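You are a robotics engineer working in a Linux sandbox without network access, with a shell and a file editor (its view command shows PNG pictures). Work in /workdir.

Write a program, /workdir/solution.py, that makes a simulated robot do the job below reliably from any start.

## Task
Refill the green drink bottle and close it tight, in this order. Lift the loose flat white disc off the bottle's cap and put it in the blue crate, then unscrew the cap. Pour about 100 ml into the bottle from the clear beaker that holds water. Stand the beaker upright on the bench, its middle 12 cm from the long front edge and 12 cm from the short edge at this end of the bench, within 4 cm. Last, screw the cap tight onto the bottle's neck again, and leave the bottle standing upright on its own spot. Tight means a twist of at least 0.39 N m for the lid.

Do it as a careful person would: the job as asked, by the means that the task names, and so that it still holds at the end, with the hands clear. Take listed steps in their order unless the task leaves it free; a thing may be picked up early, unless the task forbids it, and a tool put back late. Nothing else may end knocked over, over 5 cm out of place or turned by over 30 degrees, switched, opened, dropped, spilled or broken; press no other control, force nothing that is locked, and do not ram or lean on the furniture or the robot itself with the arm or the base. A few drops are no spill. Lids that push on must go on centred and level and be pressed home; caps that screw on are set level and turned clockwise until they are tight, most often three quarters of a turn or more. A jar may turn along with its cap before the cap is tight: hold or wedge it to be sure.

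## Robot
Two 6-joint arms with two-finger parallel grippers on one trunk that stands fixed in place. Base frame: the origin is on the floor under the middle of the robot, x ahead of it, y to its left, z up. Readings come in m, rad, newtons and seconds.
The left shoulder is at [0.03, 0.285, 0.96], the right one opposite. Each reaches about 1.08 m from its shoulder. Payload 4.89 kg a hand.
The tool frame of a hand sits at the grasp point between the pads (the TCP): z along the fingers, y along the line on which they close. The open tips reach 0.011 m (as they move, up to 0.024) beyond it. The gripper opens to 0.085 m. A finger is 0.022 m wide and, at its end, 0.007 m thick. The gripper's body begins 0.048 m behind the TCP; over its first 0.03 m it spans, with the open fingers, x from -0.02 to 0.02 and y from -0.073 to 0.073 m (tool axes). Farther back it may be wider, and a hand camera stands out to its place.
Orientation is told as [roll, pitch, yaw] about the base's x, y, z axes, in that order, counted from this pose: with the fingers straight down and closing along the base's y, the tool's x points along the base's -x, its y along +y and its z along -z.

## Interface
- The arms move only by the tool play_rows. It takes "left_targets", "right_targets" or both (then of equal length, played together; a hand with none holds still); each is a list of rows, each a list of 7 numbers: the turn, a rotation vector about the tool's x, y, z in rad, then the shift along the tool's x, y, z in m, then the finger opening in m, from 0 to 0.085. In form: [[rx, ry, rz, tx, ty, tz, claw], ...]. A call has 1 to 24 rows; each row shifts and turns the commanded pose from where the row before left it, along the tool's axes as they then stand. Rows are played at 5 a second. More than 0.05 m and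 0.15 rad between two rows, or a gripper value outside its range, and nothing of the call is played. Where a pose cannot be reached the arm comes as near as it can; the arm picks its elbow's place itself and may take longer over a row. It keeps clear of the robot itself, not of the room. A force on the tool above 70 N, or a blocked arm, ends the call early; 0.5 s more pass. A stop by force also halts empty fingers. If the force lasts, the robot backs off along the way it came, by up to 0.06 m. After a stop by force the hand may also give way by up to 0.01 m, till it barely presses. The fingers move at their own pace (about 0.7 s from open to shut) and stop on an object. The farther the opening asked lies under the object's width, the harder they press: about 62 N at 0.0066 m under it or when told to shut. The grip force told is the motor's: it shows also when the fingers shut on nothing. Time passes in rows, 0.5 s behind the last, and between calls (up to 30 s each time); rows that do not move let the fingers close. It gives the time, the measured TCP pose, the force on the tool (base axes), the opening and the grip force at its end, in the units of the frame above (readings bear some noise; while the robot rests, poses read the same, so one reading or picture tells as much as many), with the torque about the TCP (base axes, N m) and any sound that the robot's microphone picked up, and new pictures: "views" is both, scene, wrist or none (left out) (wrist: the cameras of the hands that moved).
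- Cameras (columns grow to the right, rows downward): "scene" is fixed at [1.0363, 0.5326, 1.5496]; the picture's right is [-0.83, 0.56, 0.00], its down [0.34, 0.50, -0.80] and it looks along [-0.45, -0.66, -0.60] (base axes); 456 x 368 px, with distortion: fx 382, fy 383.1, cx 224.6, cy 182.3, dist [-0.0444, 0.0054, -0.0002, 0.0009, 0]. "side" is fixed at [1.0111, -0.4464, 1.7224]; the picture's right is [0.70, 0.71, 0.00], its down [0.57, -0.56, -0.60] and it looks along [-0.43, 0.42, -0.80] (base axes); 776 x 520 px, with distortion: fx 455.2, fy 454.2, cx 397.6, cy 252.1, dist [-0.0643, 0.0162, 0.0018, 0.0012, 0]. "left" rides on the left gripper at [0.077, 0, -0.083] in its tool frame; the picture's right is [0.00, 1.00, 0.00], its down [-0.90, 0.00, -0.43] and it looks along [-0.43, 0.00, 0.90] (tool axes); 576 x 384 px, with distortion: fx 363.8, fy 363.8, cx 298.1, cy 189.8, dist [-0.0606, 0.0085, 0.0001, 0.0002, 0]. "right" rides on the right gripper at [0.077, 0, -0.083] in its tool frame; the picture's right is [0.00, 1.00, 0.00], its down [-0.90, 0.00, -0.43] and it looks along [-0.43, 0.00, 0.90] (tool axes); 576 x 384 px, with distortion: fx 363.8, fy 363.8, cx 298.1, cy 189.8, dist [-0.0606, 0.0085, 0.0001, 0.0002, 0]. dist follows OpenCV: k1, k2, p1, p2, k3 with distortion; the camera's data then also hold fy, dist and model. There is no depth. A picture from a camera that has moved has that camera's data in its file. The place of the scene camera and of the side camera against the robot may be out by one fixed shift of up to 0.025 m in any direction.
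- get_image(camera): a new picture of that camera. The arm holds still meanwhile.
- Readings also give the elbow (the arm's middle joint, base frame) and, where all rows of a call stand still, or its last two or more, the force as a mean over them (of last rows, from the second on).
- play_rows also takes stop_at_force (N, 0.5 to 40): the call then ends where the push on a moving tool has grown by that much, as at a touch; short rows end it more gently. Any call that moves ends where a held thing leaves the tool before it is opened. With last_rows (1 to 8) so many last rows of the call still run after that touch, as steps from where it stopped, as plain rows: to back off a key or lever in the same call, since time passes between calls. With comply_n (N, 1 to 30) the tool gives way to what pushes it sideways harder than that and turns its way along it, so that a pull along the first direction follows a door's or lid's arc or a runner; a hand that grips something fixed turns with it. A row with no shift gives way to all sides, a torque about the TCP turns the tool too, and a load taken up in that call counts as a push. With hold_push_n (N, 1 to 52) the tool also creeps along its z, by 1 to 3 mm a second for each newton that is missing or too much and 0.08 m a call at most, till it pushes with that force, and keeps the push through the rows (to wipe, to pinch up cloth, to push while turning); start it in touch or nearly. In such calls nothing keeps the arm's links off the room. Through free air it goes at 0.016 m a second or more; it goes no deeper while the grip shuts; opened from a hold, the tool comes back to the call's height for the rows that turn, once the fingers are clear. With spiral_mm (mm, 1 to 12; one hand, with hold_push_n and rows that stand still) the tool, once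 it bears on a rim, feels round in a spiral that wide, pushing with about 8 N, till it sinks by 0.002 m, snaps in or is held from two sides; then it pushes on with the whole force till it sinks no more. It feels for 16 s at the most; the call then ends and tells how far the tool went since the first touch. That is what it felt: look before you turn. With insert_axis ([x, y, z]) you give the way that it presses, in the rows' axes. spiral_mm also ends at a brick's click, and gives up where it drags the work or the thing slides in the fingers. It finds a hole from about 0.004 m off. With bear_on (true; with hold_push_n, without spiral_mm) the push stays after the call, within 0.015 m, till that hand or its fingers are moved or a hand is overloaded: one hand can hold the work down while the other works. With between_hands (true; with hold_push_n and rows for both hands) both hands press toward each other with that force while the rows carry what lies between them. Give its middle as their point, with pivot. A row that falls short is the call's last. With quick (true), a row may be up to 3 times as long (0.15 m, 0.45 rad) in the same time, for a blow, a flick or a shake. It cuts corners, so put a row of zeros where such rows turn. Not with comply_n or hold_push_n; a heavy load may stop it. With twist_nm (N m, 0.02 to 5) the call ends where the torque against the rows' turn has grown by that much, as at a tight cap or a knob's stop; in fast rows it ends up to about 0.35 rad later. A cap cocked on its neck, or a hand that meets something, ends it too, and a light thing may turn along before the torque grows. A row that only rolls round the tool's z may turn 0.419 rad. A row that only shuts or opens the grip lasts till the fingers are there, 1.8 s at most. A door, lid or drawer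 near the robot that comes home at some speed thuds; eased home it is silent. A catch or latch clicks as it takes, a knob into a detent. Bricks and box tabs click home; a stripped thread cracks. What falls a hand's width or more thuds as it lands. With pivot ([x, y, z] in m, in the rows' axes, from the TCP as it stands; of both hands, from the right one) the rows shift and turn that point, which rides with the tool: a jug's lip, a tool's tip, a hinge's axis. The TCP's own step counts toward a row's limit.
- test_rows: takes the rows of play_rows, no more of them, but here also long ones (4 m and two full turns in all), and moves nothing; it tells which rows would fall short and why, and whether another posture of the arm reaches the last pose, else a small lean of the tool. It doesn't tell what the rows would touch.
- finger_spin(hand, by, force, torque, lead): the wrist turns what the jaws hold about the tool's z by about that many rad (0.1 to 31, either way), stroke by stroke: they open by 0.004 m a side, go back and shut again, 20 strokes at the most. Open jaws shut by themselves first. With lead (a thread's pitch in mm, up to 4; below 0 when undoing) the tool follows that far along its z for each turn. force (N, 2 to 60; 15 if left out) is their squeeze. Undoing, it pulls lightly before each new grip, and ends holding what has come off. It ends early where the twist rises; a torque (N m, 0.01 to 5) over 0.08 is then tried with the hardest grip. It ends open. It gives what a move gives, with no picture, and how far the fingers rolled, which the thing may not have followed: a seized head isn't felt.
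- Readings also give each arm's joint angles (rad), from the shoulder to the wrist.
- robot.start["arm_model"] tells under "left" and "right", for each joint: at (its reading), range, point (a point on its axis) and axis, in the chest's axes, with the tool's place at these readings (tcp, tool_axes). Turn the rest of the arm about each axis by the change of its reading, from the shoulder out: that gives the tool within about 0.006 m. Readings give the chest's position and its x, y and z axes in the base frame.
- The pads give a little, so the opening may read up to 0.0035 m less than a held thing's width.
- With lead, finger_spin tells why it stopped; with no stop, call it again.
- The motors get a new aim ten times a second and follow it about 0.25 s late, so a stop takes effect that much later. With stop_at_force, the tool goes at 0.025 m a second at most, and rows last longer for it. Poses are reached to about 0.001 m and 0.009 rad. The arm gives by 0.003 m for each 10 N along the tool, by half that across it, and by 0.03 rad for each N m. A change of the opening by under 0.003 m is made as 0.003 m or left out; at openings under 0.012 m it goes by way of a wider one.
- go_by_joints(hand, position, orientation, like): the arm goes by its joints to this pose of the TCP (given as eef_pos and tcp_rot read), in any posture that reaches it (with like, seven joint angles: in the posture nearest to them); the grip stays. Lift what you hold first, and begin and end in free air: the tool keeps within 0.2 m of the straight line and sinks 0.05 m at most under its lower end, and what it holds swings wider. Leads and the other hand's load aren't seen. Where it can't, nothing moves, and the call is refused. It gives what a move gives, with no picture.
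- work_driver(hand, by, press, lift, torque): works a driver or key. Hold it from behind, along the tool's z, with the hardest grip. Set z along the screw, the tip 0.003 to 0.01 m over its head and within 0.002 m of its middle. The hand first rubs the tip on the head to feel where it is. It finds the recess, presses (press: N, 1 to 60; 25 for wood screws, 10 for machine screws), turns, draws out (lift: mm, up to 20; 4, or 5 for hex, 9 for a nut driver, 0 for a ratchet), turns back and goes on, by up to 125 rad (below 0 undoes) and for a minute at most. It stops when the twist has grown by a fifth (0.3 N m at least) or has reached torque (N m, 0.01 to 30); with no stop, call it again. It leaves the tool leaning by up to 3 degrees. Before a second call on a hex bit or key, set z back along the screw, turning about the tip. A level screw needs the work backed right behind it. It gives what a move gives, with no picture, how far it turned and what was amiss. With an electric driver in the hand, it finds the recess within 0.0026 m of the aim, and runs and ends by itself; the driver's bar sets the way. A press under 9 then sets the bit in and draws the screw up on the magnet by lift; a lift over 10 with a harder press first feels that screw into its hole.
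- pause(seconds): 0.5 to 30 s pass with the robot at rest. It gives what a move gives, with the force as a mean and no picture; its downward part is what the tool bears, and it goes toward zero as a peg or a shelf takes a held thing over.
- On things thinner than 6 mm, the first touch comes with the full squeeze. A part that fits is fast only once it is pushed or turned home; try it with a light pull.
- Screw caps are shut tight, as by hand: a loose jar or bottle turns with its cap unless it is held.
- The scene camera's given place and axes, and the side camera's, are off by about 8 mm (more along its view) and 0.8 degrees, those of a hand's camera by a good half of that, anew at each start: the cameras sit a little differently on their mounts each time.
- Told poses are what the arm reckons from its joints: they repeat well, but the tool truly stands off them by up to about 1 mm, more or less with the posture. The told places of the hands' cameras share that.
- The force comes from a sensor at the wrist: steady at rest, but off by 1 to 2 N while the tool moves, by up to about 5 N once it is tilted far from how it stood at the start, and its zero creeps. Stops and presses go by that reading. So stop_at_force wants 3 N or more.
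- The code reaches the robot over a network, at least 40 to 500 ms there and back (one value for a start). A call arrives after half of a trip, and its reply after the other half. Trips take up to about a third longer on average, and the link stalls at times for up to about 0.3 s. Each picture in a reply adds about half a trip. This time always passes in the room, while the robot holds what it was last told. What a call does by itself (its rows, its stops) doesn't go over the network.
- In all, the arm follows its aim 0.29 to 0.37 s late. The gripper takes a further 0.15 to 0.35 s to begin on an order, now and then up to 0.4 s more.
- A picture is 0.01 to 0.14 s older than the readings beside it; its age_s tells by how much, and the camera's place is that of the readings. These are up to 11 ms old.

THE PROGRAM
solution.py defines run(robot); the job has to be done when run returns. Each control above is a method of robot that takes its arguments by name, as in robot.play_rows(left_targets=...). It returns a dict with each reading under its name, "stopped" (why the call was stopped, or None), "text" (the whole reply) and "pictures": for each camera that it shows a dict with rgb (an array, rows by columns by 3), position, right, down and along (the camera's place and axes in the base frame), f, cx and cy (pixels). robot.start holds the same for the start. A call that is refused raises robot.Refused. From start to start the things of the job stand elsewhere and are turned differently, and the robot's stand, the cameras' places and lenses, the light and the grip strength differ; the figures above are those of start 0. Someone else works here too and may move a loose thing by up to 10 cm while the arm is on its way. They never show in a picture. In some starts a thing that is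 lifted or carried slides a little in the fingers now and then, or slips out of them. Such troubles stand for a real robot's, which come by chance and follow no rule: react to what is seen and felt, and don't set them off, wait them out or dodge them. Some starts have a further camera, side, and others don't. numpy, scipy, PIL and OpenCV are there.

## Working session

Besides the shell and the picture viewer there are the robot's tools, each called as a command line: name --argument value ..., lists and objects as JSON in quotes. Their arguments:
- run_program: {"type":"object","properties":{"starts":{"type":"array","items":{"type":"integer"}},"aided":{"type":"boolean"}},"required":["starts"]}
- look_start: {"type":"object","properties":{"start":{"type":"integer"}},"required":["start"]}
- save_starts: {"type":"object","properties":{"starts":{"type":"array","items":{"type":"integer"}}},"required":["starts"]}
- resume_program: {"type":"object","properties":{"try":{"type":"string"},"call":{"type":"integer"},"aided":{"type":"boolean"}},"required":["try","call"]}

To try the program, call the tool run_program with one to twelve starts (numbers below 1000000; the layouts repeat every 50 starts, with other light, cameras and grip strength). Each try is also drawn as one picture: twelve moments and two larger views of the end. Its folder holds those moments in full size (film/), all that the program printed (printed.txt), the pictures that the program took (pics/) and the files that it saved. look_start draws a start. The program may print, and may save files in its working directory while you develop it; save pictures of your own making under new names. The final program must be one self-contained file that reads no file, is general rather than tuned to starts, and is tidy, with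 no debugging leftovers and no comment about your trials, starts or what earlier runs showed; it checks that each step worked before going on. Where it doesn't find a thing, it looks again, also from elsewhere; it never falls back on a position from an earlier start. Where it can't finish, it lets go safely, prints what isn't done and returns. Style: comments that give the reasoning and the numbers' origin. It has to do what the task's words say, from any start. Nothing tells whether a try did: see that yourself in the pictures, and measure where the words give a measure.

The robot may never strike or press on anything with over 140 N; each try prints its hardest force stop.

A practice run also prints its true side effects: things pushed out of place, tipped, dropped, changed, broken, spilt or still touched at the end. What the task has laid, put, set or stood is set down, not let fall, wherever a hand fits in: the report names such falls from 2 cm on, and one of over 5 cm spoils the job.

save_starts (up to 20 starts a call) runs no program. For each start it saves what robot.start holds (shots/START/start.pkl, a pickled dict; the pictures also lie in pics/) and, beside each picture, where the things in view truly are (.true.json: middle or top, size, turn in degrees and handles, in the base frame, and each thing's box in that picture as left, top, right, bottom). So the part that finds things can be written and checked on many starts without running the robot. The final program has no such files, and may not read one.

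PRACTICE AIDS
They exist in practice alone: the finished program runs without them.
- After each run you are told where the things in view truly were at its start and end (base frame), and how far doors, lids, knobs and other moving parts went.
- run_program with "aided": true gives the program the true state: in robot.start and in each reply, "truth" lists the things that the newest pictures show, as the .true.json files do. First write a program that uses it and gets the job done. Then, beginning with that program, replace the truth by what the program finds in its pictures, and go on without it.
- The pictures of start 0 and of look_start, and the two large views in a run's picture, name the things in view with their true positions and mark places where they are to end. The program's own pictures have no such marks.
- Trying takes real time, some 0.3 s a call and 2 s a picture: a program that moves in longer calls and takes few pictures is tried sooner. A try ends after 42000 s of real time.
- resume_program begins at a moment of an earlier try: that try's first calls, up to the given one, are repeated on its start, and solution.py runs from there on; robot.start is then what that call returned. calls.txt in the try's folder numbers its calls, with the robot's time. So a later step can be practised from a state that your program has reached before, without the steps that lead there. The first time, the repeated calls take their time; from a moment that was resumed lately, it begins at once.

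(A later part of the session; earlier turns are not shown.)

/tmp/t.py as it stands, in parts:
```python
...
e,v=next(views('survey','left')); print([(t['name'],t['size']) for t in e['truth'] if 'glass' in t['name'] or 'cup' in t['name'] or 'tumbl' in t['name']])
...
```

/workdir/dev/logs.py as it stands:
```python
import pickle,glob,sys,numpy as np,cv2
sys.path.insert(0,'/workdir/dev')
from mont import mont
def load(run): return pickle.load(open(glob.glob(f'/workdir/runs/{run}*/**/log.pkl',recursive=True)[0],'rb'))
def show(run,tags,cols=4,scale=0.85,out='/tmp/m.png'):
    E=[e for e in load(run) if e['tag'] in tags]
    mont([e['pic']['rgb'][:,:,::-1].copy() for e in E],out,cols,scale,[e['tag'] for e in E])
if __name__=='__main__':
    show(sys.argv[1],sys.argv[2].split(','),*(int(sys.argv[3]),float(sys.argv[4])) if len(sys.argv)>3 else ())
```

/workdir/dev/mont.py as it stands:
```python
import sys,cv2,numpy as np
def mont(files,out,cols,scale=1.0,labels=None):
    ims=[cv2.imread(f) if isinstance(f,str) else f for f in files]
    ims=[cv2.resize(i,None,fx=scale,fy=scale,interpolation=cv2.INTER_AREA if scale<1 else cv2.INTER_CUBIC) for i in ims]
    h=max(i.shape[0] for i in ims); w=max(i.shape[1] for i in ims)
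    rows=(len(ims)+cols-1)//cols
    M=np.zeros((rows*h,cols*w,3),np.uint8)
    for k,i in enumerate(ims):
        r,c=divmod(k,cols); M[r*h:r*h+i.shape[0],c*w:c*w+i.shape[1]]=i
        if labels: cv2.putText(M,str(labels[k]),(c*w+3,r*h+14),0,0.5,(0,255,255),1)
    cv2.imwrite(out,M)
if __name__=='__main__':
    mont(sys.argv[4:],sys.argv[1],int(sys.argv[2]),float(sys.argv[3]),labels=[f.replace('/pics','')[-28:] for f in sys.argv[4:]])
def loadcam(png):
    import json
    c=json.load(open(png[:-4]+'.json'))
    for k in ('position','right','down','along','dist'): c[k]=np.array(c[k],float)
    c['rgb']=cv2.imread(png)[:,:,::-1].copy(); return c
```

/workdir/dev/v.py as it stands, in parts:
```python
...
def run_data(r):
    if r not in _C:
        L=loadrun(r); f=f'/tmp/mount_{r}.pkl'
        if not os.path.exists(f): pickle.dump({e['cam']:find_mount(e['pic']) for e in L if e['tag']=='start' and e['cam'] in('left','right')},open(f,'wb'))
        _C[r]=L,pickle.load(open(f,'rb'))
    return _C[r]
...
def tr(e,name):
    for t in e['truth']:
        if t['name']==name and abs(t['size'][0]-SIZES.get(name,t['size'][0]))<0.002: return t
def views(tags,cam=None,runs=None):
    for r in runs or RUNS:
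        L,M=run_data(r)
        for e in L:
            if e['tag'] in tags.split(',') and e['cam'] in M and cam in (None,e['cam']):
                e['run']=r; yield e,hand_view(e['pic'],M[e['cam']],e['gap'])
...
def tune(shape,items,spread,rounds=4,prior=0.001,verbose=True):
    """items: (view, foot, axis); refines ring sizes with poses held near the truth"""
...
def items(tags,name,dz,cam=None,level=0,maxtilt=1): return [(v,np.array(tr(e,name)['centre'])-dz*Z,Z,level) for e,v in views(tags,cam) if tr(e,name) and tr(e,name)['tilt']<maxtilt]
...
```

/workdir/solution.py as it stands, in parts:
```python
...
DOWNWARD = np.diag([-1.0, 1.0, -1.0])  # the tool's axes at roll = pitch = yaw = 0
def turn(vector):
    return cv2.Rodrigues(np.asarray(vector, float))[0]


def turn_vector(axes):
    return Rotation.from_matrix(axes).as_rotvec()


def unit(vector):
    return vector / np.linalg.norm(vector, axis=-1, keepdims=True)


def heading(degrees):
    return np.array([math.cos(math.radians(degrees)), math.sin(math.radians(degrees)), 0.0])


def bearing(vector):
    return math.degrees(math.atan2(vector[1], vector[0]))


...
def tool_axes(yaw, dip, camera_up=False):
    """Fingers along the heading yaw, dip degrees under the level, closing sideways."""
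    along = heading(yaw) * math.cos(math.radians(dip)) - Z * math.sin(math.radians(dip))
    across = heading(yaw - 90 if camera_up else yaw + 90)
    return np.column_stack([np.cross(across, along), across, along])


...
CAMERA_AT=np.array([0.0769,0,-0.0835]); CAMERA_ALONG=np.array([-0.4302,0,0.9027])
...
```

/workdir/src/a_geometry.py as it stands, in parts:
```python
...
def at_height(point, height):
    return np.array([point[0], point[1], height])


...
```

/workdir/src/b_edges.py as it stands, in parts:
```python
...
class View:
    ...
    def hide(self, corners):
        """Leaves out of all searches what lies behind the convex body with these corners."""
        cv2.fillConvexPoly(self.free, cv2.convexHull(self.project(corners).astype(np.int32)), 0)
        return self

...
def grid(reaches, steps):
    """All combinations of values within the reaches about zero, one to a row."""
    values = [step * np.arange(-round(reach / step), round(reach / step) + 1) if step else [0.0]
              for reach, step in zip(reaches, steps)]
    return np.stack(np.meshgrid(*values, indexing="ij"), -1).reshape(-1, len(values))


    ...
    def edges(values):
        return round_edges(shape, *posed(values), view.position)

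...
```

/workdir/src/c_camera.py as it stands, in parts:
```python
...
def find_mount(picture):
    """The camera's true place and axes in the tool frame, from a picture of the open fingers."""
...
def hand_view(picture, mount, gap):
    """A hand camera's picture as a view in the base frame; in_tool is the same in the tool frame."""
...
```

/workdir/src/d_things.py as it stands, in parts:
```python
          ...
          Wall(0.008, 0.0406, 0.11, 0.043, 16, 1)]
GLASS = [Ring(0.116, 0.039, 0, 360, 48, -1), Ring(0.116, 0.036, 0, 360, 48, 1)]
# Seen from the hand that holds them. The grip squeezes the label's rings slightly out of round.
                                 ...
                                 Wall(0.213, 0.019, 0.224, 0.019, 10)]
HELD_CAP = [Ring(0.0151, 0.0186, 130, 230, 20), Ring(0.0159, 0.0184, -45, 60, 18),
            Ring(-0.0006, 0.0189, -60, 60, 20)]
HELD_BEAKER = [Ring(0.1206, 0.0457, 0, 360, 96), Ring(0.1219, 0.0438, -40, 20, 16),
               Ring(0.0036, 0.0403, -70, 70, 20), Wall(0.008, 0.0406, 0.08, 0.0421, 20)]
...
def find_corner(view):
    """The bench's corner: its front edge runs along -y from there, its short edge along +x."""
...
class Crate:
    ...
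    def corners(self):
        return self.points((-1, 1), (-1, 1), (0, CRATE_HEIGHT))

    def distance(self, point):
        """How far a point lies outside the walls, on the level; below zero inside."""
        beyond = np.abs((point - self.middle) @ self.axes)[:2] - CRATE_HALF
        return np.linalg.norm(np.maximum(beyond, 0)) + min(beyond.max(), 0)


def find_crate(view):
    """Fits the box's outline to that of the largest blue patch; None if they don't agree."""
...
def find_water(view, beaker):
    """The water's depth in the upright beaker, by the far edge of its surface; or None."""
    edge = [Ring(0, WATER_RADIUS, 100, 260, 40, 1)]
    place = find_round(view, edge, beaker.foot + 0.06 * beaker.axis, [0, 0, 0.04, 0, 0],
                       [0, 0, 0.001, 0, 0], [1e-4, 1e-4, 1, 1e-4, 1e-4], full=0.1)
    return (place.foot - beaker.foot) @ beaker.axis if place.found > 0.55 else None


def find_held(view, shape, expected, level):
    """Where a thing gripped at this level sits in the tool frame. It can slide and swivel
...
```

```bash
cd /workdir && python3 - <<'E'
s=open('/tmp/t.py').read().split('\n')
s[2]="e,v=next(views('survey','left')); print([(t['name'],t['centre'],t['size']) for t in e['truth'] if 'bag' not in t['name']])"
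s[3]="gl=lambda e:at_height(tr(run_data(e['run'])[0][0],'drink bottle')['centre'],BENCH)+[-.02,.185,0]"
s[4]="tune(GLASS+[Wall(0.01,0.028,0.11,0.037,12)],[(v,gl(e),Z,0.1) for e,v in views('beaker survey,survey','left')],[.001]*3+[.002]*2)"
open('/tmp/t.py','w').write('\n'.join(s))
E
python3 /tmp/t.py
```

```text
[('plastic lid', [0.91, -0.064, 1.014], [0.074, 0.074, 0.011]), ('sample crate', [0.68, -0.089, 0.83], [0.225, 0.3, 0.1]), ('drink bottle', [0.91, -0.064, 0.892], [0.064, 0.064, 0.225]), ('beaker', [0.884, 0.229, 0.841], [0.092, 0.09, 0.122]), ('lab bench', [0.977, -1.565, 0.39], [3.77, 0.966, 0.78])]
   Ring [113.7  39.5] (0, 360, 48, -1) shown 0.82 hit 0.98 (min 0.88) w 0.96 999888888877655556666677677777777788999999999999
   Ring [113.4  36. ] (0, 360, 48, 1) shown 0.82 hit 0.99 (min 0.82) w 0.98 999988888878777666666777777777777778888999999999
   Wall [ 10.   29.7 110.   35.4] (12, 0) shown 0.93 hit 0.72 (min 0.50) w 0.94 776665566438836777777776
  pose sd [0.92 0.78 1.02 1.83 2.54] max [2.11 1.99 2.64 5.16 8.45]
17,-4 17,-4 17,-4 19,-4 18,-4 398,-396 18,-4 19,-5 16,-3 19,-3 19,-4 17,-3 17,-4 18,-4 18,-5
    018_start7 bottle over home [ 0.09 -1.42 -0.95] 8.0 7 0.38
    018_start9 bottle work [-1.88 -0.31  3.25] 4.9 6 0.7
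    018_start9 bottle over home [-7.96 -0.5  13.86] 10.3 7 0.57
drink bottle 87 median [-0.11 -0.49 -0.08  0.16  0.78] sd [0.67 0.85 0.79 0.46 0.12] min found 0.38095238095238093 0.6341143613574148
    018_start0 beaker tilted [-0.85 -0.47  3.39] 34.9 35 0.81
    018_start0 beaker over [-0.44 -0.07  4.25] 40.1 40 0.82
beaker 70 median [ 0.29 -0.19 -0.01  0.07  0.78] sd [0.54 0.53 0.47 0.45 0.04] min found 0.6145833333333334 0.7724700893674578
    017_start19 cap over mouth [-0.97  0.4   1.57] 4.2 0 0.83
    017_start19 cap close [ 0.11 -0.19  0.45] 2.0 0 0.91
    017_start33 cap close [ 1.54 -0.83 13.46] 4.1 0 0.69
    018_start0 cap over mouth [-0.72 -0.27  0.7 ] 3.1 0 0.93
    018_start0 cap close [-1.06  0.94  0.63] 3.2 0 0.91
    018_start1 cap close [-0.42  0.3   1.08] 2.4 0 0.95
    018_start2 cap over mouth [-0.97  0.66  0.69] 2.8 0 0.93
    018_start2 cap close [-0.45  0.77  1.19] 2.7 0 0.93
    018_start3 cap over mouth [-1.47  0.81  0.32] 3.4 0 0.95
    018_start3 cap close [-1.24  0.56  0.97] 3.3 0 0.97
    018_start4 cap over mouth [-0.6  -0.82  1.85] 2.8 0 0.97
    018_start4 cap close [-0.82 -0.81  0.97] 2.4 0 0.93
    018_start5 cap over mouth [-0.54  1.11  1.83] 3.3 0 0.97
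    018_start5 cap close [-0.5   0.88  0.83] 2.9 0 0.95
    018_start7 cap over mouth [-0.64  0.13  1.06] 3.2 0 0.95
    018_start7 cap close [-0.1   0.22  0.92] 3.2 0 0.95
    018_start8 cap up [-1.81  0.3   2.76] 4.1 0 0.86
    018_start8 cap over mouth [-1.56 -0.47  2.17] 3.2 0 0.98
    018_start8 cap close [-1.65 -1.05  1.76] 3.1 0 0.89
    018_start9 cap over mouth [0.2  1.01 1.24] 2.7 0 0.95
    018_start9 cap close [0.45 1.2  0.6 ] 2.6 0 0.91
    018_start10 cap over mouth [-0.85  0.95  0.93] 3.0 0 0.93
    018_start10 cap close [-0.42  0.55  0.39] 2.9 0 0.93
    018_start12 cap over mouth [-0.08  0.64  0.9 ] 3.2 0 0.97
    018_start12 cap close [-0.15  0.42  0.76] 3.2 0 0.95
lid 42 median [-0.47  0.2   0.63  2.66  0.95] sd [0.57 0.69 0.69 1.   0.03] min found 0.6896551724137931 0.2902781793049404
```

```bash
cd /workdir && cat > /tmp/t.py <<'E'
exec(open('/workdir/dev/v.py').read())
it=items('cap up,cap over spot,cap over mouth,cap lifted,mouth','lid',.008,maxtilt=1,level=.008)
tune([Ring(0.0151, 0.0186, 120, 240, 24),Ring(-0.0006, 0.0189, -70, 70, 28)],it,[.0005]*3+[.002]*2,rounds=5)
for nm,S in dict(sil=[Ring(0.0151, 0.0186, 120, 240, 24),Ring(-0.0003, 0.0190, -70, 70, 28)],signed=[Ring(0.0151, 0.0186, 120, 240, 24),Ring(0.0159, 0.0184, -60, 60, 12,-1),Ring(-0.0003, 0.0190, -70, 70, 28)]).items():
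  for tag in 'cap lifted,cap over spot,cap up,cap over mouth'.split(','):
    E=[]
    for e,v in views(tag,'left'):
        T=tr(e,'lid')
        if not T or T['tilt']>0: continue
        R=v.axes@v.in_tool.axes.T; p=v.position-R@v.in_tool.position
        exp=Place(R.T@(np.array(T['centre'])-.008*Z-p),R.T@Z); P=find_held(v,S,exp,.008); E.append([*(P.foot-exp.foot)*1000,*np.degrees((P.axis-exp.axis)[:2]),P.found])
    E=np.array(E); print(nm,tag,len(E),np.median(E,0),E.std(0))
E
python3 /tmp/t.py
```

```text
   Ring [14.8 18.6] (120, 240, 24, 0) shown 1.00 hit 0.99 (min 0.88) w 0.99 999999999999999999999999
   Ring [-0.8 18.9] (-70, 70, 28, 0) shown 0.96 hit 0.93 (min 0.69) w 0.97 1789999999988898899899899987
  pose sd [0.68 0.59 0.55 0.17 0.27] max [1.35 1.57 1.38 0.5  0.7 ]
sil cap lifted 10 [-12.32   0.88   9.39 -15.11   1.27   0.86] [0.92 0.67 0.94 0.65 0.64 0.03]
sil cap over spot 1 [-0.8  -0.13  0.3   0.22 -0.21  1.  ] [0. 0. 0. 0. 0. 0.]
sil cap up 14 [-0.51 -0.22  0.24  0.22 -0.05  1.  ] [0.57 0.52 0.52 0.23 0.25 0.01]
sil cap over mouth 13 [-12.68   0.54  11.09 -12.58   1.18   0.92] [7.1  0.47 5.77 6.47 0.92 0.03]
signed cap lifted 10 [-0.54  0.42  0.41  2.52  0.87  0.91] [0.47 0.54 0.58 0.18 0.22 0.04]
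signed cap over spot 1 [-1.32 -0.14  0.81  2.36 -0.27  0.97] [0. 0. 0. 0. 0. 0.]
signed cap up 14 [-0.92 -0.18  0.73  1.94 -0.45  0.95] [0.66 0.51 0.55 0.84 0.72 0.03]
signed cap over mouth 13 [-0.92  0.32  0.89  2.63  0.57  0.97] [0.48 0.57 0.55 0.45 0.62 0.03]
```

```bash
cd /workdir && cat > /tmp/t.py <<'E'
exec(open('/workdir/dev/v.py').read())
it=items('cap up,cap over spot,cap over mouth,cap lifted,mouth','lid',.008,maxtilt=1,level=.008)
tune([Ring(0.0148, 0.0186, 120, 240, 24),Ring(0.0155, 0.0186, -60, 60, 14,-1),Ring(-0.0008, 0.0189, -70, 70, 28)],it,[.0005]*3+[.002]*2,rounds=5)
E
python3 /tmp/t.py
cat > src/e_arm.py <<'E'


# ---------------------------------------------------------------------------------------------
# Arms
# ---------------------------------------------------------------------------------------------

OPEN = 0.085


class Failure(Exception):
    """A step has failed for good."""


class Setback(Failure):
    """A thing has moved, slipped or not been seen; the step may be tried again."""


def aiming(target, yaw, dip, distance, camera_up=False):
    """The tool's pose at which its camera looks at target from this distance."""
    axes = tool_axes(yaw, dip, camera_up)
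    return target - axes @ (CAMERA_AT + distance * CAMERA_AXES[:, 2]), axes


class Arm:
    def __init__(self, robot, hand):
        self.robot, self.hand, self.opening = robot, hand, OPEN
        self.read(robot.start)
        self.mount = find_mount(robot.start["pictures"][hand])
        self.load = None  # the name of what the hand holds
        self.held = None  # and its place in the tool frame

    def read(self, reply):
        self.position = np.array(reply[self.hand + "_eef_pos"])
        self.axes = Rotation.from_euler("xyz", reply[self.hand + "_tcp_rot"]).as_matrix() @ DOWNWARD
        self.gap = reply[self.hand + "_finger_gap"]
        return reply

    def look(self):
        picture = self.robot.get_image(camera=self.hand)["pictures"][self.hand]
        if self.mount is None and self.opening == OPEN:
            self.mount = find_mount(picture)
        return hand_view(picture, self.mount or (CAMERA_AT, CAMERA_AXES), self.gap)

    def rows(self, poses):
        rows, (position, axes) = [], (self.position, self.axes)
        for next_position, next_axes in poses:
            rows.append([*turn_vector(axes.T @ next_axes).tolist(),
                         *((next_position - position) @ axes).tolist(), self.opening])
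            position, axes = next_position, next_axes
        return rows

    def reaches(self, *poses):
        reply = self.robot.test_rows(**{self.hand + "_targets": self.rows(poses)})
        return "every row is in reach" in reply["text"]

    def play(self, rows, **options):
        """Plays rows; true if the touch or twist asked for in the options has ended them."""
        reply = self.robot.play_rows(**{self.hand + "_targets": rows}, views="none", **options)
        reason = self.read(reply)["stopped"]
        if reason and "left the tool" in reason:
            load, self.load = self.load, None
            raise Setback(f"the {load} has slipped out of the fingers")
        if reason and not options:
            raise Setback(f"the {self.hand} arm was stopped: {reason}")
        return bool(reason)

    def move(self, position=None, axes=None, step=0.045, swing=0.14, **options):
        """A straight move with soft ends; step (m) and swing (rad) bound a row. True at a touch."""
        position = self.position if position is None else np.array(position, float)
        axes = self.axes if axes is None else axes

        def way(share=1):
            shift = share * (position - self.position)
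            rotation = share * turn_vector(self.axes.T @ axes)
            count = max(np.linalg.norm(shift) / step, np.linalg.norm(rotation) / swing, 1)
            return shift, rotation, math.ceil(count)

        for calls_left in range(math.ceil(way()[2] / 18), 0, -1):
            shift, rotation, count = way(1 / calls_left)
            if count > 22:
                break
            shares = np.cumsum(np.convolve(np.ones(count), np.ones(min(count, 3))))
            if self.play(self.rows([(self.position + share * shift, self.axes @ turn(share * rotation))
                                    for share in shares / shares[-1]]), **options):
                return True
        if np.linalg.norm(position - self.position) > 0.025:
            raise Setback(f"the {self.hand} arm can't reach {position.round(2)}")
        return False

    def place(self, position, axes, **pace):
        """A move, and a correction for what a loaded arm falls short by."""
        self.move(position, axes, **pace)
        if np.linalg.norm(position - self.position) > 0.0007:
            self.move(position, axes, **pace)

    def rise(self, height, step=0.03):
        if self.position[2] < height:
            self.move(at_height(self.position, height), step=step)

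    def feel(self, position, force=8):
        """A slow move that ends at a touch; true if there was one."""
        return self.move(position, step=0.005, stop_at_force=force)

    def grip(self, opening):
        self.opening = opening
        self.play(self.rows([(self.position, self.axes)] * 2))

    def take(self, load, foot, opening, widths):
        """Shuts on the upright thing at foot, and checks that the gap lies between the widths."""
        self.grip(opening)
        if not widths[0] < self.gap < widths[1]:
            raise Setback(f"the fingers have missed the {load}")
        self.load = load
        self.held = Place((foot - self.position) @ self.axes, Z @ self.axes)

    def release(self, opening):
        self.load = None
        self.grip(opening)

    def measure(self, shape, level):
        """Looks how the load sits in the fingers now; true if it was seen."""
        place = find_held(self.look(), shape, self.held, level)
        if place.found > 0.5:
            self.held = place
        return place.found > 0.5

    def load_at(self, level):
        """The point on the load's axis at this level above its foot."""
        return self.position + self.axes @ (self.held.foot + level * self.held.axis)

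    def carrying(self, level, point, axes, axis=Z):
        """The pose, close to axes, that brings the load's point at this level to point and sets
        the load's axis along axis."""
        now = axes @ self.held.axis
        axes = turn(unit(np.cross(now, axis) + 1e-12) * math.acos(min(now @ axis, 1))) @ axes
        return point - axes @ (self.held.foot + level * self.held.axis), axes

    def weight(self):
        """The downward force on the hand."""
        return -self.read(self.robot.pause(seconds=1.5))[self.hand + "_mean force"][2]
E
cat > src/f_job.py <<'E'


# ---------------------------------------------------------------------------------------------
# Pouring
# ---------------------------------------------------------------------------------------------

AMOUNT = 100  # ml
BEAKER_FLOOR = 0.004
LIP_RADIUS = 0.046
LIP_FLARE = 0.003  # the lip stands out from the wall by this much
NECK_RADIUS = 0.015
POUR = dict(lean=0, head=8, rows=11, beyond=0.003, clear=0.003, trim=0, late=0.0)


def volume_at(tilt):
    """The ml that the beaker keeps at this tilt (degrees), summed over slices across it."""
    offsets = np.linspace(-WATER_RADIUS, WATER_RADIUS, 201)
    depths = BEAKER_HEIGHT - BEAKER_FLOOR - (offsets + WATER_RADIUS) * math.tan(math.radians(tilt))
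    widths = 2 * np.sqrt(np.maximum(WATER_RADIUS ** 2 - offsets ** 2, 0))
    return 1e6 * (np.maximum(depths, 0) * widths).sum() * (offsets[1] - offsets[0])


def tilt_for(volume):
    """The tilt at which this many ml reach the lip."""
    tilts = np.linspace(88, 0, 177)
    return np.interp(volume, [volume_at(tilt) for tilt in tilts], tilts)


# ---------------------------------------------------------------------------------------------
# The job. The bottle's spot is out of the left hand's reach, so the right hand holds the bottle
# in front of the robot while the left hand works the cap and the beaker.
# ---------------------------------------------------------------------------------------------

MOUTH = np.array([0.58, 0.10, 1.15])  # both hands reach it, and the bottle clears the crate
BOTTLE_YAW, BOTTLE_DIP = 35, 18  # from the right shoulder outward, the wrist above the crate
BOTTLE_AXES = tool_axes(BOTTLE_YAW, BOTTLE_DIP, camera_up=True)
BOTTLE_GRIP = 0.142  # on the label, just under the shoulder
PINCH_SIDE = -50  # the left hand pours square to the right one, so that they don't meet
PINCH_LEVEL = 0.11
LEFT_REST = np.array([0.45, 0.30, 1.22]), tool_axes(0, 90)
RIGHT_REST = np.array([0.54, -0.22, 1.08])


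def repeat(step, recover, times=4):
    for _ in range(times - 1):
        try:
            return step()
        except Setback as setback:
            print(f"Trying again: {setback}.")
            recover()
    return step()


def look_for(name, arm, stations, find):
    """Looks from one pose after another until find makes something of the view."""
    for pose in stations:
        arm.move(*pose)
        found = find(arm.look())
        if found is not None:
            return found
    raise Failure(f"the {name} is nowhere to be seen")


def close_in(name, arm, shape, foot, grasp, offsets, least=0.6):
    """Goes in to the pose grasp(foot) by way of the offsets from it, and looks at each of them,
    since somebody may move the thing meanwhile. Gives the foot as last seen."""
    for offset in offsets:
        position, axes = grasp(foot)
        arm.move(position + offset, axes, step=0.035)
        seen = find_standing(arm.look(), shape, foot, 0.02, least)
        if seen is None or np.linalg.norm(seen - foot) > 0.015:
            raise Setback(f"the {name} isn't where it was seen")
        foot = seen
    position, axes = grasp(foot)
    arm.move(position + offsets[-1], axes)
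    if arm.feel(position):
        raise Setback(f"the hand has touched something on its way to the {name}")
    return foot


def set_down(arm, foot, axes, force, opening):
    """Stands the load upright at foot; it is let go only once the bench bears it."""
    position, axes = arm.carrying(0, foot, axes)
    arm.place(position + 0.02 * Z, axes, step=0.025)
    if not arm.feel(position - 0.015 * Z, force) or arm.load_at(0)[2] > foot[2] + 0.008:
        raise Setback(f"the {arm.load} hasn't met the bench where it should")
    arm.release(opening)


def pinch_axes(side):
    """One finger inside the beaker's wall and one outside, on the side with this heading. The
    hand leans out by 6 degrees, since the pads lie on the wall and on its flared lip."""
    return turn(np.cross(Z, heading(side)) * math.radians(6)) @ tool_axes(side + 90, 90)


class Job:
    def __init__(self, robot):
        self.robot = robot
        self.left, self.right = Arm(robot, "left"), Arm(robot, "right")
        self.corner = self.crate = self.glass = None
        self.bottle = self.beaker = self.cap = None  # their feet, as last seen standing
        self.water = None  # ml in the beaker
        self.arm_offset = np.zeros(3)  # the bottle's mouth by the left camera, less by the right

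    # ----- the bench

    def above(self, arm):
        """Poses from which a hand sees this end of the bench."""
        middle = np.array([0.72, 0.14 if arm is self.left else -0.12, BENCH])
        return [aiming(middle + [x, y, 0], 0, 90, distance) for x, y, distance in (
            (0, 0, 0.57), (0.12, 0.06, 0.52), (-0.08, 0.08, 0.57), (0.1, -0.08, 0.57))]

    def bare(self, view):
        return view.hide(self.crate.corners())

    def survey(self):
        self.crate = look_for("crate", self.right, self.above(self.right), find_crate)
        self.right.move([0.5, -0.3, 1.25])
        self.corner = look_for("bench's corner", self.left, self.above(self.left),
                               lambda view: find_corner(self.bare(view)))
        self.locate_beaker()
        self.left.move(*LEFT_REST)

    def locate_beaker(self):
        def find(view):
            middle = self.corner + [0.25, -0.25, 0]
            glass = find_standing(self.bare(view), GLASS, middle, 0.25, 0.75)
            self.glass = self.glass if glass is None else glass
            return find_standing(view, BEAKER, middle, 0.25, 0.55)

        self.beaker = look_for("beaker", self.left, self.above(self.left), find)

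    def goal(self):
        """12 cm from both edges. A rail stands out 18 mm from the front edge; as either may be
        meant, the measure is taken from between them."""
        return self.corner + [0.12 - 0.009, -0.12, 0]

    def room(self, point):
        """The distance from point to the crate or the empty glass."""
        to_glass = 1 if self.glass is None else np.linalg.norm((point - self.glass)[:2]) - 0.04
        return min(self.crate.distance(point), to_glass)

    def back_off(self, arm):
        """Opens an empty hand and draws it back; lifts a loaded one."""
        if arm.load is None:
            pinching = arm.opening < 0.015 or arm.opening == 0.035
            arm.grip(0.035 if pinching else OPEN)
            arm.move(arm.position - 0.07 * arm.axes[:, 2] + 0.01 * Z, step=0.02)
            arm.grip(OPEN)
        arm.rise(1.1)

    # ----- the disc

    def pick_disc(self):
        arm = self.right

        def find(view):
            covered = find_standing(view, COVERED_BOTTLE, at_height(view.position, BENCH) + 0.3 * X,
                                    0.3, 0.6)
            if covered is not None:
                self.bottle = covered
                on_cap = find_standing(view, DISC, covered + (CAP_SEAT + CAP_HEIGHT) * Z, 0.03, 0.75)
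                if on_cap is not None:
                    return on_cap
            if self.bottle is not None:  # it has been dropped
                return find_standing(view, DISC, self.bottle, 0.3, 0.75)

        stations = [aiming(np.array([x, y, 0.9]), 10, 75, 0.45)
                    for x, y in ((0.84, -0.1), (0.76, -0.13), (0.86, 0), (0.86, -0.2))]
        foot = look_for("disc", arm, stations, find)
        # A slanted hand reaches the far bottle; on the bench the tips have to stay above the top.
        axes, short = (tool_axes(22, 62), 0.003) if foot[2] > BENCH + 0.1 else (tool_axes(22, 80), 0.0115)
        foot = close_in("disc", arm, DISC, foot,
                        lambda foot: (foot + 0.0055 * Z - short * axes[:, 2], axes),
                        [0.02 * Z - 0.1 * axes[:, 2], -0.04 * axes[:, 2]], least=0.7)
        arm.take("disc", foot, 0.071, (0.072, 0.079))  # 3 mm under its width: a light grip
        arm.move(arm.position + 0.06 * Z, step=0.015)

    def disc_to_crate(self):
        arm = self.right
        if arm.load is None:
            self.pick_disc()
        arm.rise(1.15)
        self.crate = look_for("crate", arm, self.above(arm), lambda view: find_crate(view.hide(
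            arm.load_at(0.005) + grid([0.04, 0.04, 0.012], [0.04, 0.04, 0.012]))))
        # The hand goes in along the free half, a little off its middle to leave the camera room.
        along, across = self.crate.axes[:, 0], self.crate.axes[:, 1]
        along = along if along @ heading(30) > 0 else -along
        spot = self.crate.middle + 0.058 * across + 0.03 * along
        arm.move(at_height(spot, 1.1), tool_axes(bearing(along), 85), step=0.035)
        arm.move(at_height(spot, BENCH + 0.17), step=0.03)
        if not arm.feel(at_height(spot, BENCH), 5) or arm.position[2] > BENCH + 0.04:
            raise Setback("the disc hasn't reached the crate's floor")
        arm.release(OPEN)
        arm.rise(1.05)
        laid = find_standing(arm.look(), DISC, at_height(spot, BENCH + 0.004), 0.1, 0.6)
        if laid is None or self.crate.distance(laid) > 0:
            raise Failure("the disc isn't seen in the crate")

    # ----- the bottle

    def pick_bottle(self):
        arm, along = self.right, BOTTLE_AXES[:, 2]
        station = np.array([0.65, -0.25, 1.15])
        if arm.axes[2, 0] < 0.5:
            # The wrist turns over, so that the camera rides on top and sees the bottle's neck.
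            arm.move([0.6, -0.3, 1.2])
            arm.read(self.robot.go_by_joints(
                hand="right", position=station.tolist(), like=[0.1, 0.4, 0, 1.8, 0.6, -1.2, 0],
                orientation=Rotation.from_matrix(BOTTLE_AXES @ DOWNWARD).as_euler("xyz").tolist()))
        stations = [(station + shift, BOTTLE_AXES)
                    for shift in (0, [-0.04, 0.1, 0], [0.06, -0.06, -0.03], [-0.1, -0.05, 0])]
        foot = look_for("bottle", arm, stations,
                        lambda view: find_standing(view, BOTTLE, self.bottle, 0.25, 0.65))
        self.bottle = close_in("bottle", arm, BOTTLE, foot,
                               lambda foot: (foot + BOTTLE_GRIP * Z - 0.006 * along, BOTTLE_AXES),
                               [0.03 * Z - 0.13 * along, 0.01 * Z - 0.06 * along])
        arm.grip(0.065)
        # The thin wall gives; this opening presses with about 45 N, which the cap's twist needs.
        arm.take("bottle", self.bottle, 0.047, (0.05, 0.066))
        arm.move(arm.position + 0.15 * Z, step=0.02)

    def present_bottle(self, shape, lean=0):
        """Brings the bottle's mouth to its place, leaning by so many degrees towards the beaker.
        The bottle may slide as it is carried, so it is measured until it has been found there."""
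        arm = self.right
        tip = turn(np.cross(Z, heading(PINCH_SIDE)) * math.radians(lean))

        def pose():
            return arm.carrying(BOTTLE_HEIGHT, MOUTH, tip @ BOTTLE_AXES, tip @ Z)

        position, axes = pose()
        if np.linalg.norm(position - arm.position) > 0.12 and arm.position[1] < RIGHT_REST[1] + 0.03:
            arm.move(position - 0.1 * heading(BOTTLE_YAW) + 0.04 * heading(BOTTLE_YAW + 90), axes,
                     step=0.03, swing=0.08)
        for _ in range(4):
            arm.place(*pose(), step=0.025, swing=0.06)
            if not arm.measure(shape, BOTTLE_GRIP):
                raise Failure("the bottle isn't seen in the fingers")
            if (np.linalg.norm(arm.load_at(BOTTLE_HEIGHT) - MOUTH) < 0.0015
                    and (arm.axes @ arm.held.axis) @ tip @ Z > math.cos(0.02)):
                break
        return arm.load_at(BOTTLE_HEIGHT) + self.arm_offset

    def park_bottle(self):
        """Out of the left hand's way, by a path that bends round the beaker."""
        arm = self.right
        arm.move(arm.position - 0.1 * heading(BOTTLE_YAW) + 0.04 * heading(BOTTLE_YAW + 90),
                 step=0.025)
        arm.move(RIGHT_REST, BOTTLE_AXES, step=0.03, swing=0.08)

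    def stand_bottle(self, shape=HELD_SHUT_BOTTLE):
        arm, along = self.right, BOTTLE_AXES[:, 2]
        arm.move(*arm.carrying(0, self.bottle + 0.15 * Z, BOTTLE_AXES), step=0.03)
        arm.move(*arm.carrying(0, self.bottle + 0.03 * Z, BOTTLE_AXES), step=0.025)
        arm.measure(shape, BOTTLE_GRIP)
        set_down(arm, self.bottle, BOTTLE_AXES, 4, OPEN)
        arm.move(arm.position - 0.06 * along + 0.01 * Z, step=0.015)
        arm.move(arm.position - 0.07 * along + 0.04 * Z)
        stood = find_standing(arm.look(), BOTTLE if shape is HELD_SHUT_BOTTLE else LABEL,
                              self.bottle, 0.03, 0.6)
        if stood is None:
            raise Failure("the bottle isn't seen upright on its spot")

    # ----- the cap

    def spin(self, **how):
        reply = self.left.read(self.robot.finger_spin(hand="left", **how))
        return reply["stopped"] or ""

    def unscrew(self):
        arm = self.left
        seat = self.present_bottle(HELD_SHUT_BOTTLE) + (CAP_SEAT - BOTTLE_HEIGHT) * Z - self.arm_offset
        arm.opening = 0.055
        stations = [(seat + 0.075 * Z, tool_axes(yaw, 90)) for yaw in (-60, -30, 0)]
        foot = look_for("cap", arm, stations,
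                        lambda view: find_standing(view, CAP_TOP, seat, 0.008, 0.6))
        self.arm_offset = foot - seat
        arm.place(foot + 0.045 * Z, tool_axes(-60, 90))
        if arm.feel(foot + CAP_GRIP * Z):
            raise Setback("the fingers have landed on the cap")
        arm.take("cap", foot, 0.02, (0.034, 0.041))
        if not any("come off" in self.spin(by=-12, force=40, lead=-4) for _ in range(3)):
            arm.load = None
            raise Setback("the cap hasn't come off")
        arm.grip(0.02)
        arm.move(arm.position + 0.05 * Z, step=0.012)
        if not 0.034 < arm.gap < 0.041:
            arm.load = None
            raise Setback("the cap isn't in the fingers")

    def lay_cap(self):
        """On the bench's bare front part, as far as can be from all else and from the goal."""
        arm = self.left

        def room(point):
            inside = min(point[0] - self.corner[0], self.corner[1] - point[1])
            return min(self.room(point), inside, *(np.linalg.norm(point - other) - 0.06
                                                   for other in (self.beaker, self.goal())))

        spots = self.corner + [0.16, -0.16, 0] + grid([0.16, 0.16, 0], [0.01, 0.01, 0])
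        self.cap = max((spot for spot in spots if spot[0] < 0.84), key=room)
        arm.move(at_height(self.cap, 1.1), tool_axes(40, 90), step=0.035)
        arm.move(*arm.carrying(0, self.cap + 0.06 * Z, tool_axes(40, 90)), step=0.035)
        arm.measure(HELD_CAP, CAP_HEIGHT / 2)
        set_down(arm, self.cap, tool_axes(40, 90), 4, 0.055)
        arm.rise(1.0)

    def pick_cap(self):
        arm = self.left
        arm.rise(1.05)
        arm.opening = 0.055
        stations = [(at_height(self.cap, 1.05), tool_axes(0, 90))] + self.above(arm)
        foot = look_for("cap", arm, stations,
                        lambda view: find_standing(self.bare(view), CAP, self.cap, 0.25, 0.8))
        self.cap = close_in("cap", arm, CAP, foot, lambda foot: (foot + CAP_GRIP * Z, tool_axes(0, 90)),
                            [0.16 * Z, 0.05 * Z], least=0.7)
        arm.take("cap", self.cap, 0.02, (0.034, 0.041))
        arm.move(arm.position + 0.2 * Z, step=0.03)

    def seat_cap(self):
        """Sets the cap level on the neck; it slips 10 mm over it before the threads meet."""
        arm, axes = self.left, tool_axes(100, 90)
        if arm.load is None:
            if self.right.position[1] > RIGHT_REST[1] + 0.03:
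                self.park_bottle()
            self.pick_cap()
        arm.rise(1.2)
        arm.move(MOUTH + [0.03, 0.1, 0.06], step=0.035)
        arm.move(MOUTH + 0.06 * Z, axes)
        mouth = self.present_bottle(HELD_OPEN_BOTTLE)
        arm.place(*arm.carrying(0, mouth + 0.012 * Z, axes), step=0.015)
        arm.measure(HELD_CAP, CAP_HEIGHT / 2)
        arm.place(*arm.carrying(0, mouth + 0.004 * Z, axes))

        def depth():
            return (mouth - arm.load_at(0))[2]

        arm.feel(arm.position - 0.02 * Z, 4)
        if depth() < 0.006:
            arm.play(arm.rows([(arm.position, arm.axes)] * 4), hold_push_n=8, spiral_mm=4)
        if depth() < 0.006:
            raise Setback("the cap hasn't slipped over the neck")
        # The first half turn is made in one grip, under a light push, to start the thread.
        arm.play([[0, 0, 0.175, 0, 0, 0, arm.opening]] * 16, hold_push_n=6, twist_nm=0.15)

    def tighten(self):
        arm = self.left
        arm.load = None
        for _ in range(3):
            self.spin(by=8, force=30, lead=4, torque=0.55)
            # Tight is what stands a twist well over 0.39 N m without turning on.
            arm.grip(0.02)
            tight = arm.play([[0, 0, 0.02, 0, 0, 0, arm.opening]] * 10, twist_nm=0.5)
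            if tight:
                break
        arm.grip(0.055)
        arm.move(arm.position + 0.04 * Z)
        arm.move(*LEFT_REST)
        if not tight or not self.right.measure(HELD_SHUT_BOTTLE, BOTTLE_GRIP):
            raise Failure("the cap isn't tight")

    # ----- the beaker

    def pinch_side(self, foot):
        """The side nearest to the pouring one at which the hand has room and reach."""
        for side in sorted(range(-170, 11, 15), key=lambda side: abs(side - PINCH_SIDE)):
            position, axes = self.pinch(foot, side)
            if self.room(foot + 0.06 * heading(side)) > 0.035 and self.left.reaches(
                    (position + 0.14 * Z, axes), (position, axes)):
                return side
        raise Failure("there is no room for the hand at the beaker's rim")

    @staticmethod
    def pinch(foot, side):
        return foot + 0.0412 * heading(side) + (BEAKER_HEIGHT - 0.006) * Z, pinch_axes(side)

    def pick_beaker(self):
        """The beaker is as wide as the gripper opens, so it is pinched by its wall."""
        arm = self.left
        arm.opening = OPEN
        self.locate_beaker()
        side = self.pinch_side(self.beaker)
        arm.opening = 0.035
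        self.beaker = close_in("beaker", arm, BEAKER, self.beaker, lambda foot: self.pinch(foot, side),
                               [0.13 * Z, 0.05 * Z], least=0.55)
        arm.grip(0.012)
        arm.take("beaker", self.beaker, 0, (0.003, 0.011))
        view = arm.look()
        beaker = find_held(view, HELD_BEAKER, arm.held, PINCH_LEVEL)
        depth = find_water(view, Place(arm.position + arm.axes @ beaker.foot, arm.axes @ beaker.axis))
        if beaker.found < 0.5 or depth is None:
            arm.load = None
            raise Setback("the water isn't seen in the beaker")
        self.water = 1e6 * math.pi * WATER_RADIUS ** 2 * (depth - BEAKER_FLOOR)
        arm.move(arm.position + 0.14 * Z, step=0.015)

    def tilted(self, tilt, lip):
        """The left hand's pose with the beaker at this tilt and the lowest point of its rim at lip."""
        tip = turn(np.cross(heading(PINCH_SIDE), Z) * math.radians(tilt))
        return self.left.carrying(BEAKER_HEIGHT, lip + LIP_RADIUS * tip @ heading(PINCH_SIDE),
                                  tip @ pinch_axes(PINCH_SIDE), tip @ Z)

    def over_mouth(self, mouth, tilt, beyond, clear):
        """The lip this far beyond the mouth's middle, the wall this clear of the neck's near rim."""
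        lean = turn(np.cross(Z, heading(PINCH_SIDE)) * math.radians(POUR["lean"]))
        angle = math.radians(tilt + POUR["lean"])
        height = (clear - LIP_FLARE + (NECK_RADIUS + beyond) * math.cos(angle)) / math.sin(angle)
        return self.tilted(tilt, mouth + lean @ (max(height, 0.001) * Z - beyond * heading(PINCH_SIDE)))

    def stroke(self, mouth, amount):
        arm, p = self.left, POUR
        first, last = tilt_for(self.water), tilt_for(self.water - amount)
        arm.place(*self.over_mouth(mouth, first - 5, p["beyond"], p["clear"]), step=0.006, swing=0.04)
        before = self.right.weight()
        flow = np.linspace(first, last + p["trim"], p["rows"]) + p["head"]
        tilts = [(first - 5 + flow[0]) / 2, *flow]
        poses = [self.over_mouth(mouth, tilt, p["beyond"], p["clear"]) for tilt in tilts]
        poses += [self.over_mouth(mouth, flow[-1] - back, p["beyond"] + p["late"], p["clear"])
                  for back in (8, 15, 19, 21)]
        arm.play(arm.rows(poses))
        poured = (self.right.weight() - before) / 0.00981
        self.water -= poured
        return poured

    def pour(self):
        arm, side = self.left, heading(PINCH_SIDE)
        arm.move(*self.tilted(0, MOUTH + 0.09 * side - 0.08 * Z), step=0.025, swing=0.1)
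        arm.move(*self.tilted(25, MOUTH + 0.07 * side + 0.025 * Z), step=0.02, swing=0.06)
        arm.measure(HELD_BEAKER, PINCH_LEVEL)
        mouth = self.present_bottle(HELD_OPEN_BOTTLE, POUR["lean"])
        arm.move(*self.tilted(32, mouth + 0.02 * side + 0.04 * Z), step=0.012, swing=0.05)
        arm.move(*self.over_mouth(mouth, tilt_for(self.water) - 9, POUR["beyond"], 0.012),
                 step=0.008, swing=0.05)
        if not arm.measure(HELD_BEAKER, PINCH_LEVEL):
            raise Failure("the beaker isn't seen in the fingers")
        self.poured = self.stroke(mouth, AMOUNT)
        arm.move(*self.tilted(32, mouth + 0.02 * side + 0.045 * Z), step=0.012, swing=0.06)
        arm.move(*self.tilted(25, mouth + 0.07 * side + 0.03 * Z), step=0.015, swing=0.06)
        self.park_bottle()
        arm.move(*self.tilted(0, MOUTH + 0.09 * side - 0.08 * Z), step=0.02, swing=0.06)

    def stand_beaker(self):
        arm, goal = self.left, self.goal()
        if arm.load is None:
            self.pick_beaker()
        axes = pinch_axes(self.pinch_side(goal))
        arm.move(*arm.carrying(0, goal + 0.15 * Z, axes), step=0.025, swing=0.1)
        arm.move(*arm.carrying(0, goal + 0.035 * Z, axes), step=0.025)
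        arm.measure(HELD_BEAKER, PINCH_LEVEL)
        set_down(arm, goal, axes, 3, 0.035)
        arm.move(arm.position + 0.06 * Z, step=0.02)
        self.beaker = find_standing(arm.look(), BEAKER, goal, 0.02, 0.5)
        if self.beaker is None:
            raise Setback("the beaker isn't seen upright at its goal")

    # ----- all of it

    def work(self):
        def with_left(step):
            return repeat(step, lambda: self.back_off(self.left))

        def with_right(step):
            return repeat(step, lambda: self.back_off(self.right))

        self.survey()
        with_right(self.disc_to_crate)
        with_right(self.pick_bottle)
        with_left(self.unscrew)
        self.park_bottle()
        self.lay_cap()
        with_left(self.pick_beaker)
        self.pour()
        with_left(self.stand_beaker)
        with_left(self.seat_cap)
        self.tighten()
        self.stand_bottle()


CAP_GRIP = 0.022  # the TCP above the cap's lower edge: the fingertips end level with it


def run(robot):
    job = Job(robot)
    try:
        job.work()
    except Failure as failure:
        print(f"Not finished: {failure}.")
E
cat > dev/hooks.py <<'E'


# ---- development hooks
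import pickle,os,traceback,sys
np.set_printoptions(precision=1,suppress=True,linewidth=200)
LOG=[]; LINES=[]; CLOCK=[0]
def say(*a): LINES.append(f'{CLOCK[0]:6.1f} '+' '.join(str(x) for x in a))
print=say
def _things(r): 
    t=r.get('truth'); return [] if t is None else t['things'] if isinstance(t,dict) else t
def _who():
    f=sys._getframe(2); n=[]
    while f:
        if isinstance(f.f_locals.get('self'),Job) and f.f_code.co_name not in('work','with_left','with_right'): n.append(f.f_code.co_name)
        f=f.f_back
    return '/'.join(n[::-1])
NAMES={'disc':('plastic lid',.074,.0055),'bottle':('drink bottle',.064,.1125),'cap':('lid',.038,.008),'beaker':('beaker',.092,.061)}
def _true(key):
    n,s,dz=NAMES[key]
    for t in LOG[-1]['truth']:
        if t['name']==n and abs(t['size'][0]-s)<.003: return t,dz
    return None,dz
class Spy:
    def __init__(s,robot): s._r=robot; s.start=robot.start
    def __getattr__(s,k):
        def call(**kw):
            r=getattr(s._r,k)(**kw)
            if 'clock' in r: CLOCK[0]=r['clock']
            h='right' if 'right_targets' in kw or kw.get('hand')=='right' else 'left'
            if r.get('stopped') or 'hold_push_n' in kw or k=='finger_spin': say('  ',_who(),k,{a:b for a,b in kw.items() if 'targets' not in a and a!='views'},str(r.get('stopped'))[:60],'p',np.array(r[h+'_eef_pos'])*1000,'F',r[h+'_ft_force'],'M',r[h+'_moment'][2],r.get('fingers rolled',''))
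            for l in r.get('text','').split('\n'):
                if 'sound' in l or 'heard' in l or 'spiral' in l: say('   SOUND',l[:150])
            if k=='get_image': LOG.append(dict(tag=_who(),cam=kw['camera'],pic=r['pictures'][kw['camera']],truth=_things(r),clock=CLOCK[0]))
            return r
        return call
_look=Arm.look
def look(s):
    v=_look(s); LOG[-1].update(p=s.position,R=s.axes,gap=s.gap,hand=s.hand,held=s.held and tuple(s.held),load=s.load); return v
Arm.look=look
_measure=Arm.measure
def measure(s,shape,level):
    old=s.held; ok=_measure(s,shape,level); t,dz=_true(s.load)
    say('   held',LOG[-1]['tag'],s.load,ok,round(s.held.found,2),'moved',(s.held.foot+level*s.held.axis-old.foot-level*old.axis)*1000,np.degrees(s.held.axis-old.axis),*(('err',(s.load_at(dz)-t['centre'])*1000,'tilt',round(math.degrees(math.acos(min(1,(s.axes@s.held.axis)[2]))),1),t['tilt']) if t else ())); return ok
Arm.measure=measure
_fs=find_standing
def find_standing(view,shape,near,reach,least):
    r=_fs(view,shape,near,reach,least); nm=[k for k,v in globals().items() if v is shape and k.isupper()][0]
    key={'DISC':'disc','COVERED_BOTTLE':'bottle','BOTTLE':'bottle','LABEL':'bottle','CAP':'cap','CAP_TOP':'cap','BEAKER':'beaker'}.get(nm); t,dz=_true(key) if key else (None,0)
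    say('   find',LOG[-1]['tag'],nm,None if r is None else (r+dz*Z-t['centre'])*1000 if t else r*1000,round(FOUND[0],2)); return r
FOUND=[0]; _fr=find_round
def find_round(*a,**k):
    p=_fr(*a,**k); FOUND[0]=p.found; return p
_stroke=Job.stroke
def stroke(s,mouth,amount):
    w=s.water; r=_stroke(s,mouth,amount); say('POURED',round(r,1),'of',round(amount),'water',round(w),'onset',round(tilt_for(w),1),'offset',s.arm_offset*1000)
    s.right.look(); s.left.look(); return r
Job.stroke=stroke
def exp_id():
    for i in range(100):
        try: os.mkdir(f'/tmp/expids/{i}'); return i
        except FileExistsError: pass
_run=run
def run(robot):
    import builtins
    if EXP: k=exp_id(); POUR.update(EXP[k%len(EXP)]); say('EXP',k,EXP[k%len(EXP)])
    for c,p in robot.start['pictures'].items(): LOG.append(dict(tag='start',cam=c,pic=p,truth=_things(robot.start),gap=.085))
    try: _run(Spy(robot))
    except Exception: say('CRASH',traceback.format_exc())
    pickle.dump(LOG,open('log.pkl','wb')); open('log.txt','w').write('\n'.join(LINES)+'\n')
    builtins.print('\n'.join(l[:200] for l in LINES if not l[7:].startswith('  ')))
E
cat > build.sh <<'E'
#!/bin/sh
# ./build.sh            the final program;   ./build.sh dev   with the development hooks
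cd /workdir; cat src/*.py > solution.py
if [ "$1" = dev ]; then cat dev/hooks.py dev/exp.py >> solution.py; rm -rf /tmp/expids; mkdir -m 777 /tmp/expids; fi
python3 -c "import ast;ast.parse(open('/workdir/solution.py').read())"
E
chmod +x build.sh; python3 -m pyflakes --version
```

```text
   Ring [14.8 18.6] (120, 240, 24, 0) shown 1.00 hit 0.99 (min 0.88) w 0.99 999999999999999999999999
   Ring [14.4 18.7] (-60, 60, 14, -1) shown 0.91 hit 0.85 (min 0.31) w 0.89 06777788888998
   Ring [-0.8 18.9] (-70, 70, 28, 0) shown 0.96 hit 0.94 (min 0.77) w 0.97 1799999999988888899999899997
  pose sd [0.69 0.6  0.56 2.64 1.65] max [ 1.35  1.59  1.36 13.14  4.67]
python3.13: No module named pyflakes
```

```bash
cd /workdir && python3 - <<'E'
s=open('src/d_things.py').read()
i=s.index('HELD_CAP ='); j=s.index('HELD_BEAKER =')
s=s[:i]+'''HELD_CAP = [Ring(0.0148, 0.0186, 120, 240, 24), Ring(0.0144, 0.0187, -50, 60, 14, -1),
            Ring(-0.0008, 0.0189, -65, 70, 28)]
'''+s[j:]
s=s.replace("GLASS = [Ring(0.116, 0.039, 0, 360, 48, -1), Ring(0.116, 0.036, 0, 360, 48, 1)]","GLASS = [Ring(0.114, 0.0395, 0, 360, 48, -1), Ring(0.114, 0.036, 0, 360, 48, 1)]")
open('src/d_things.py','w').write(s)
E
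cat > dev/exp.py <<'E'
EXP=[dict(lean=0,head=8,rows=11,beyond=.003),dict(lean=20,head=8,rows=11,beyond=.004),dict(lean=25,head=4,rows=19,beyond=.007)]
E
./build.sh dev
```

```text
(no output)
```

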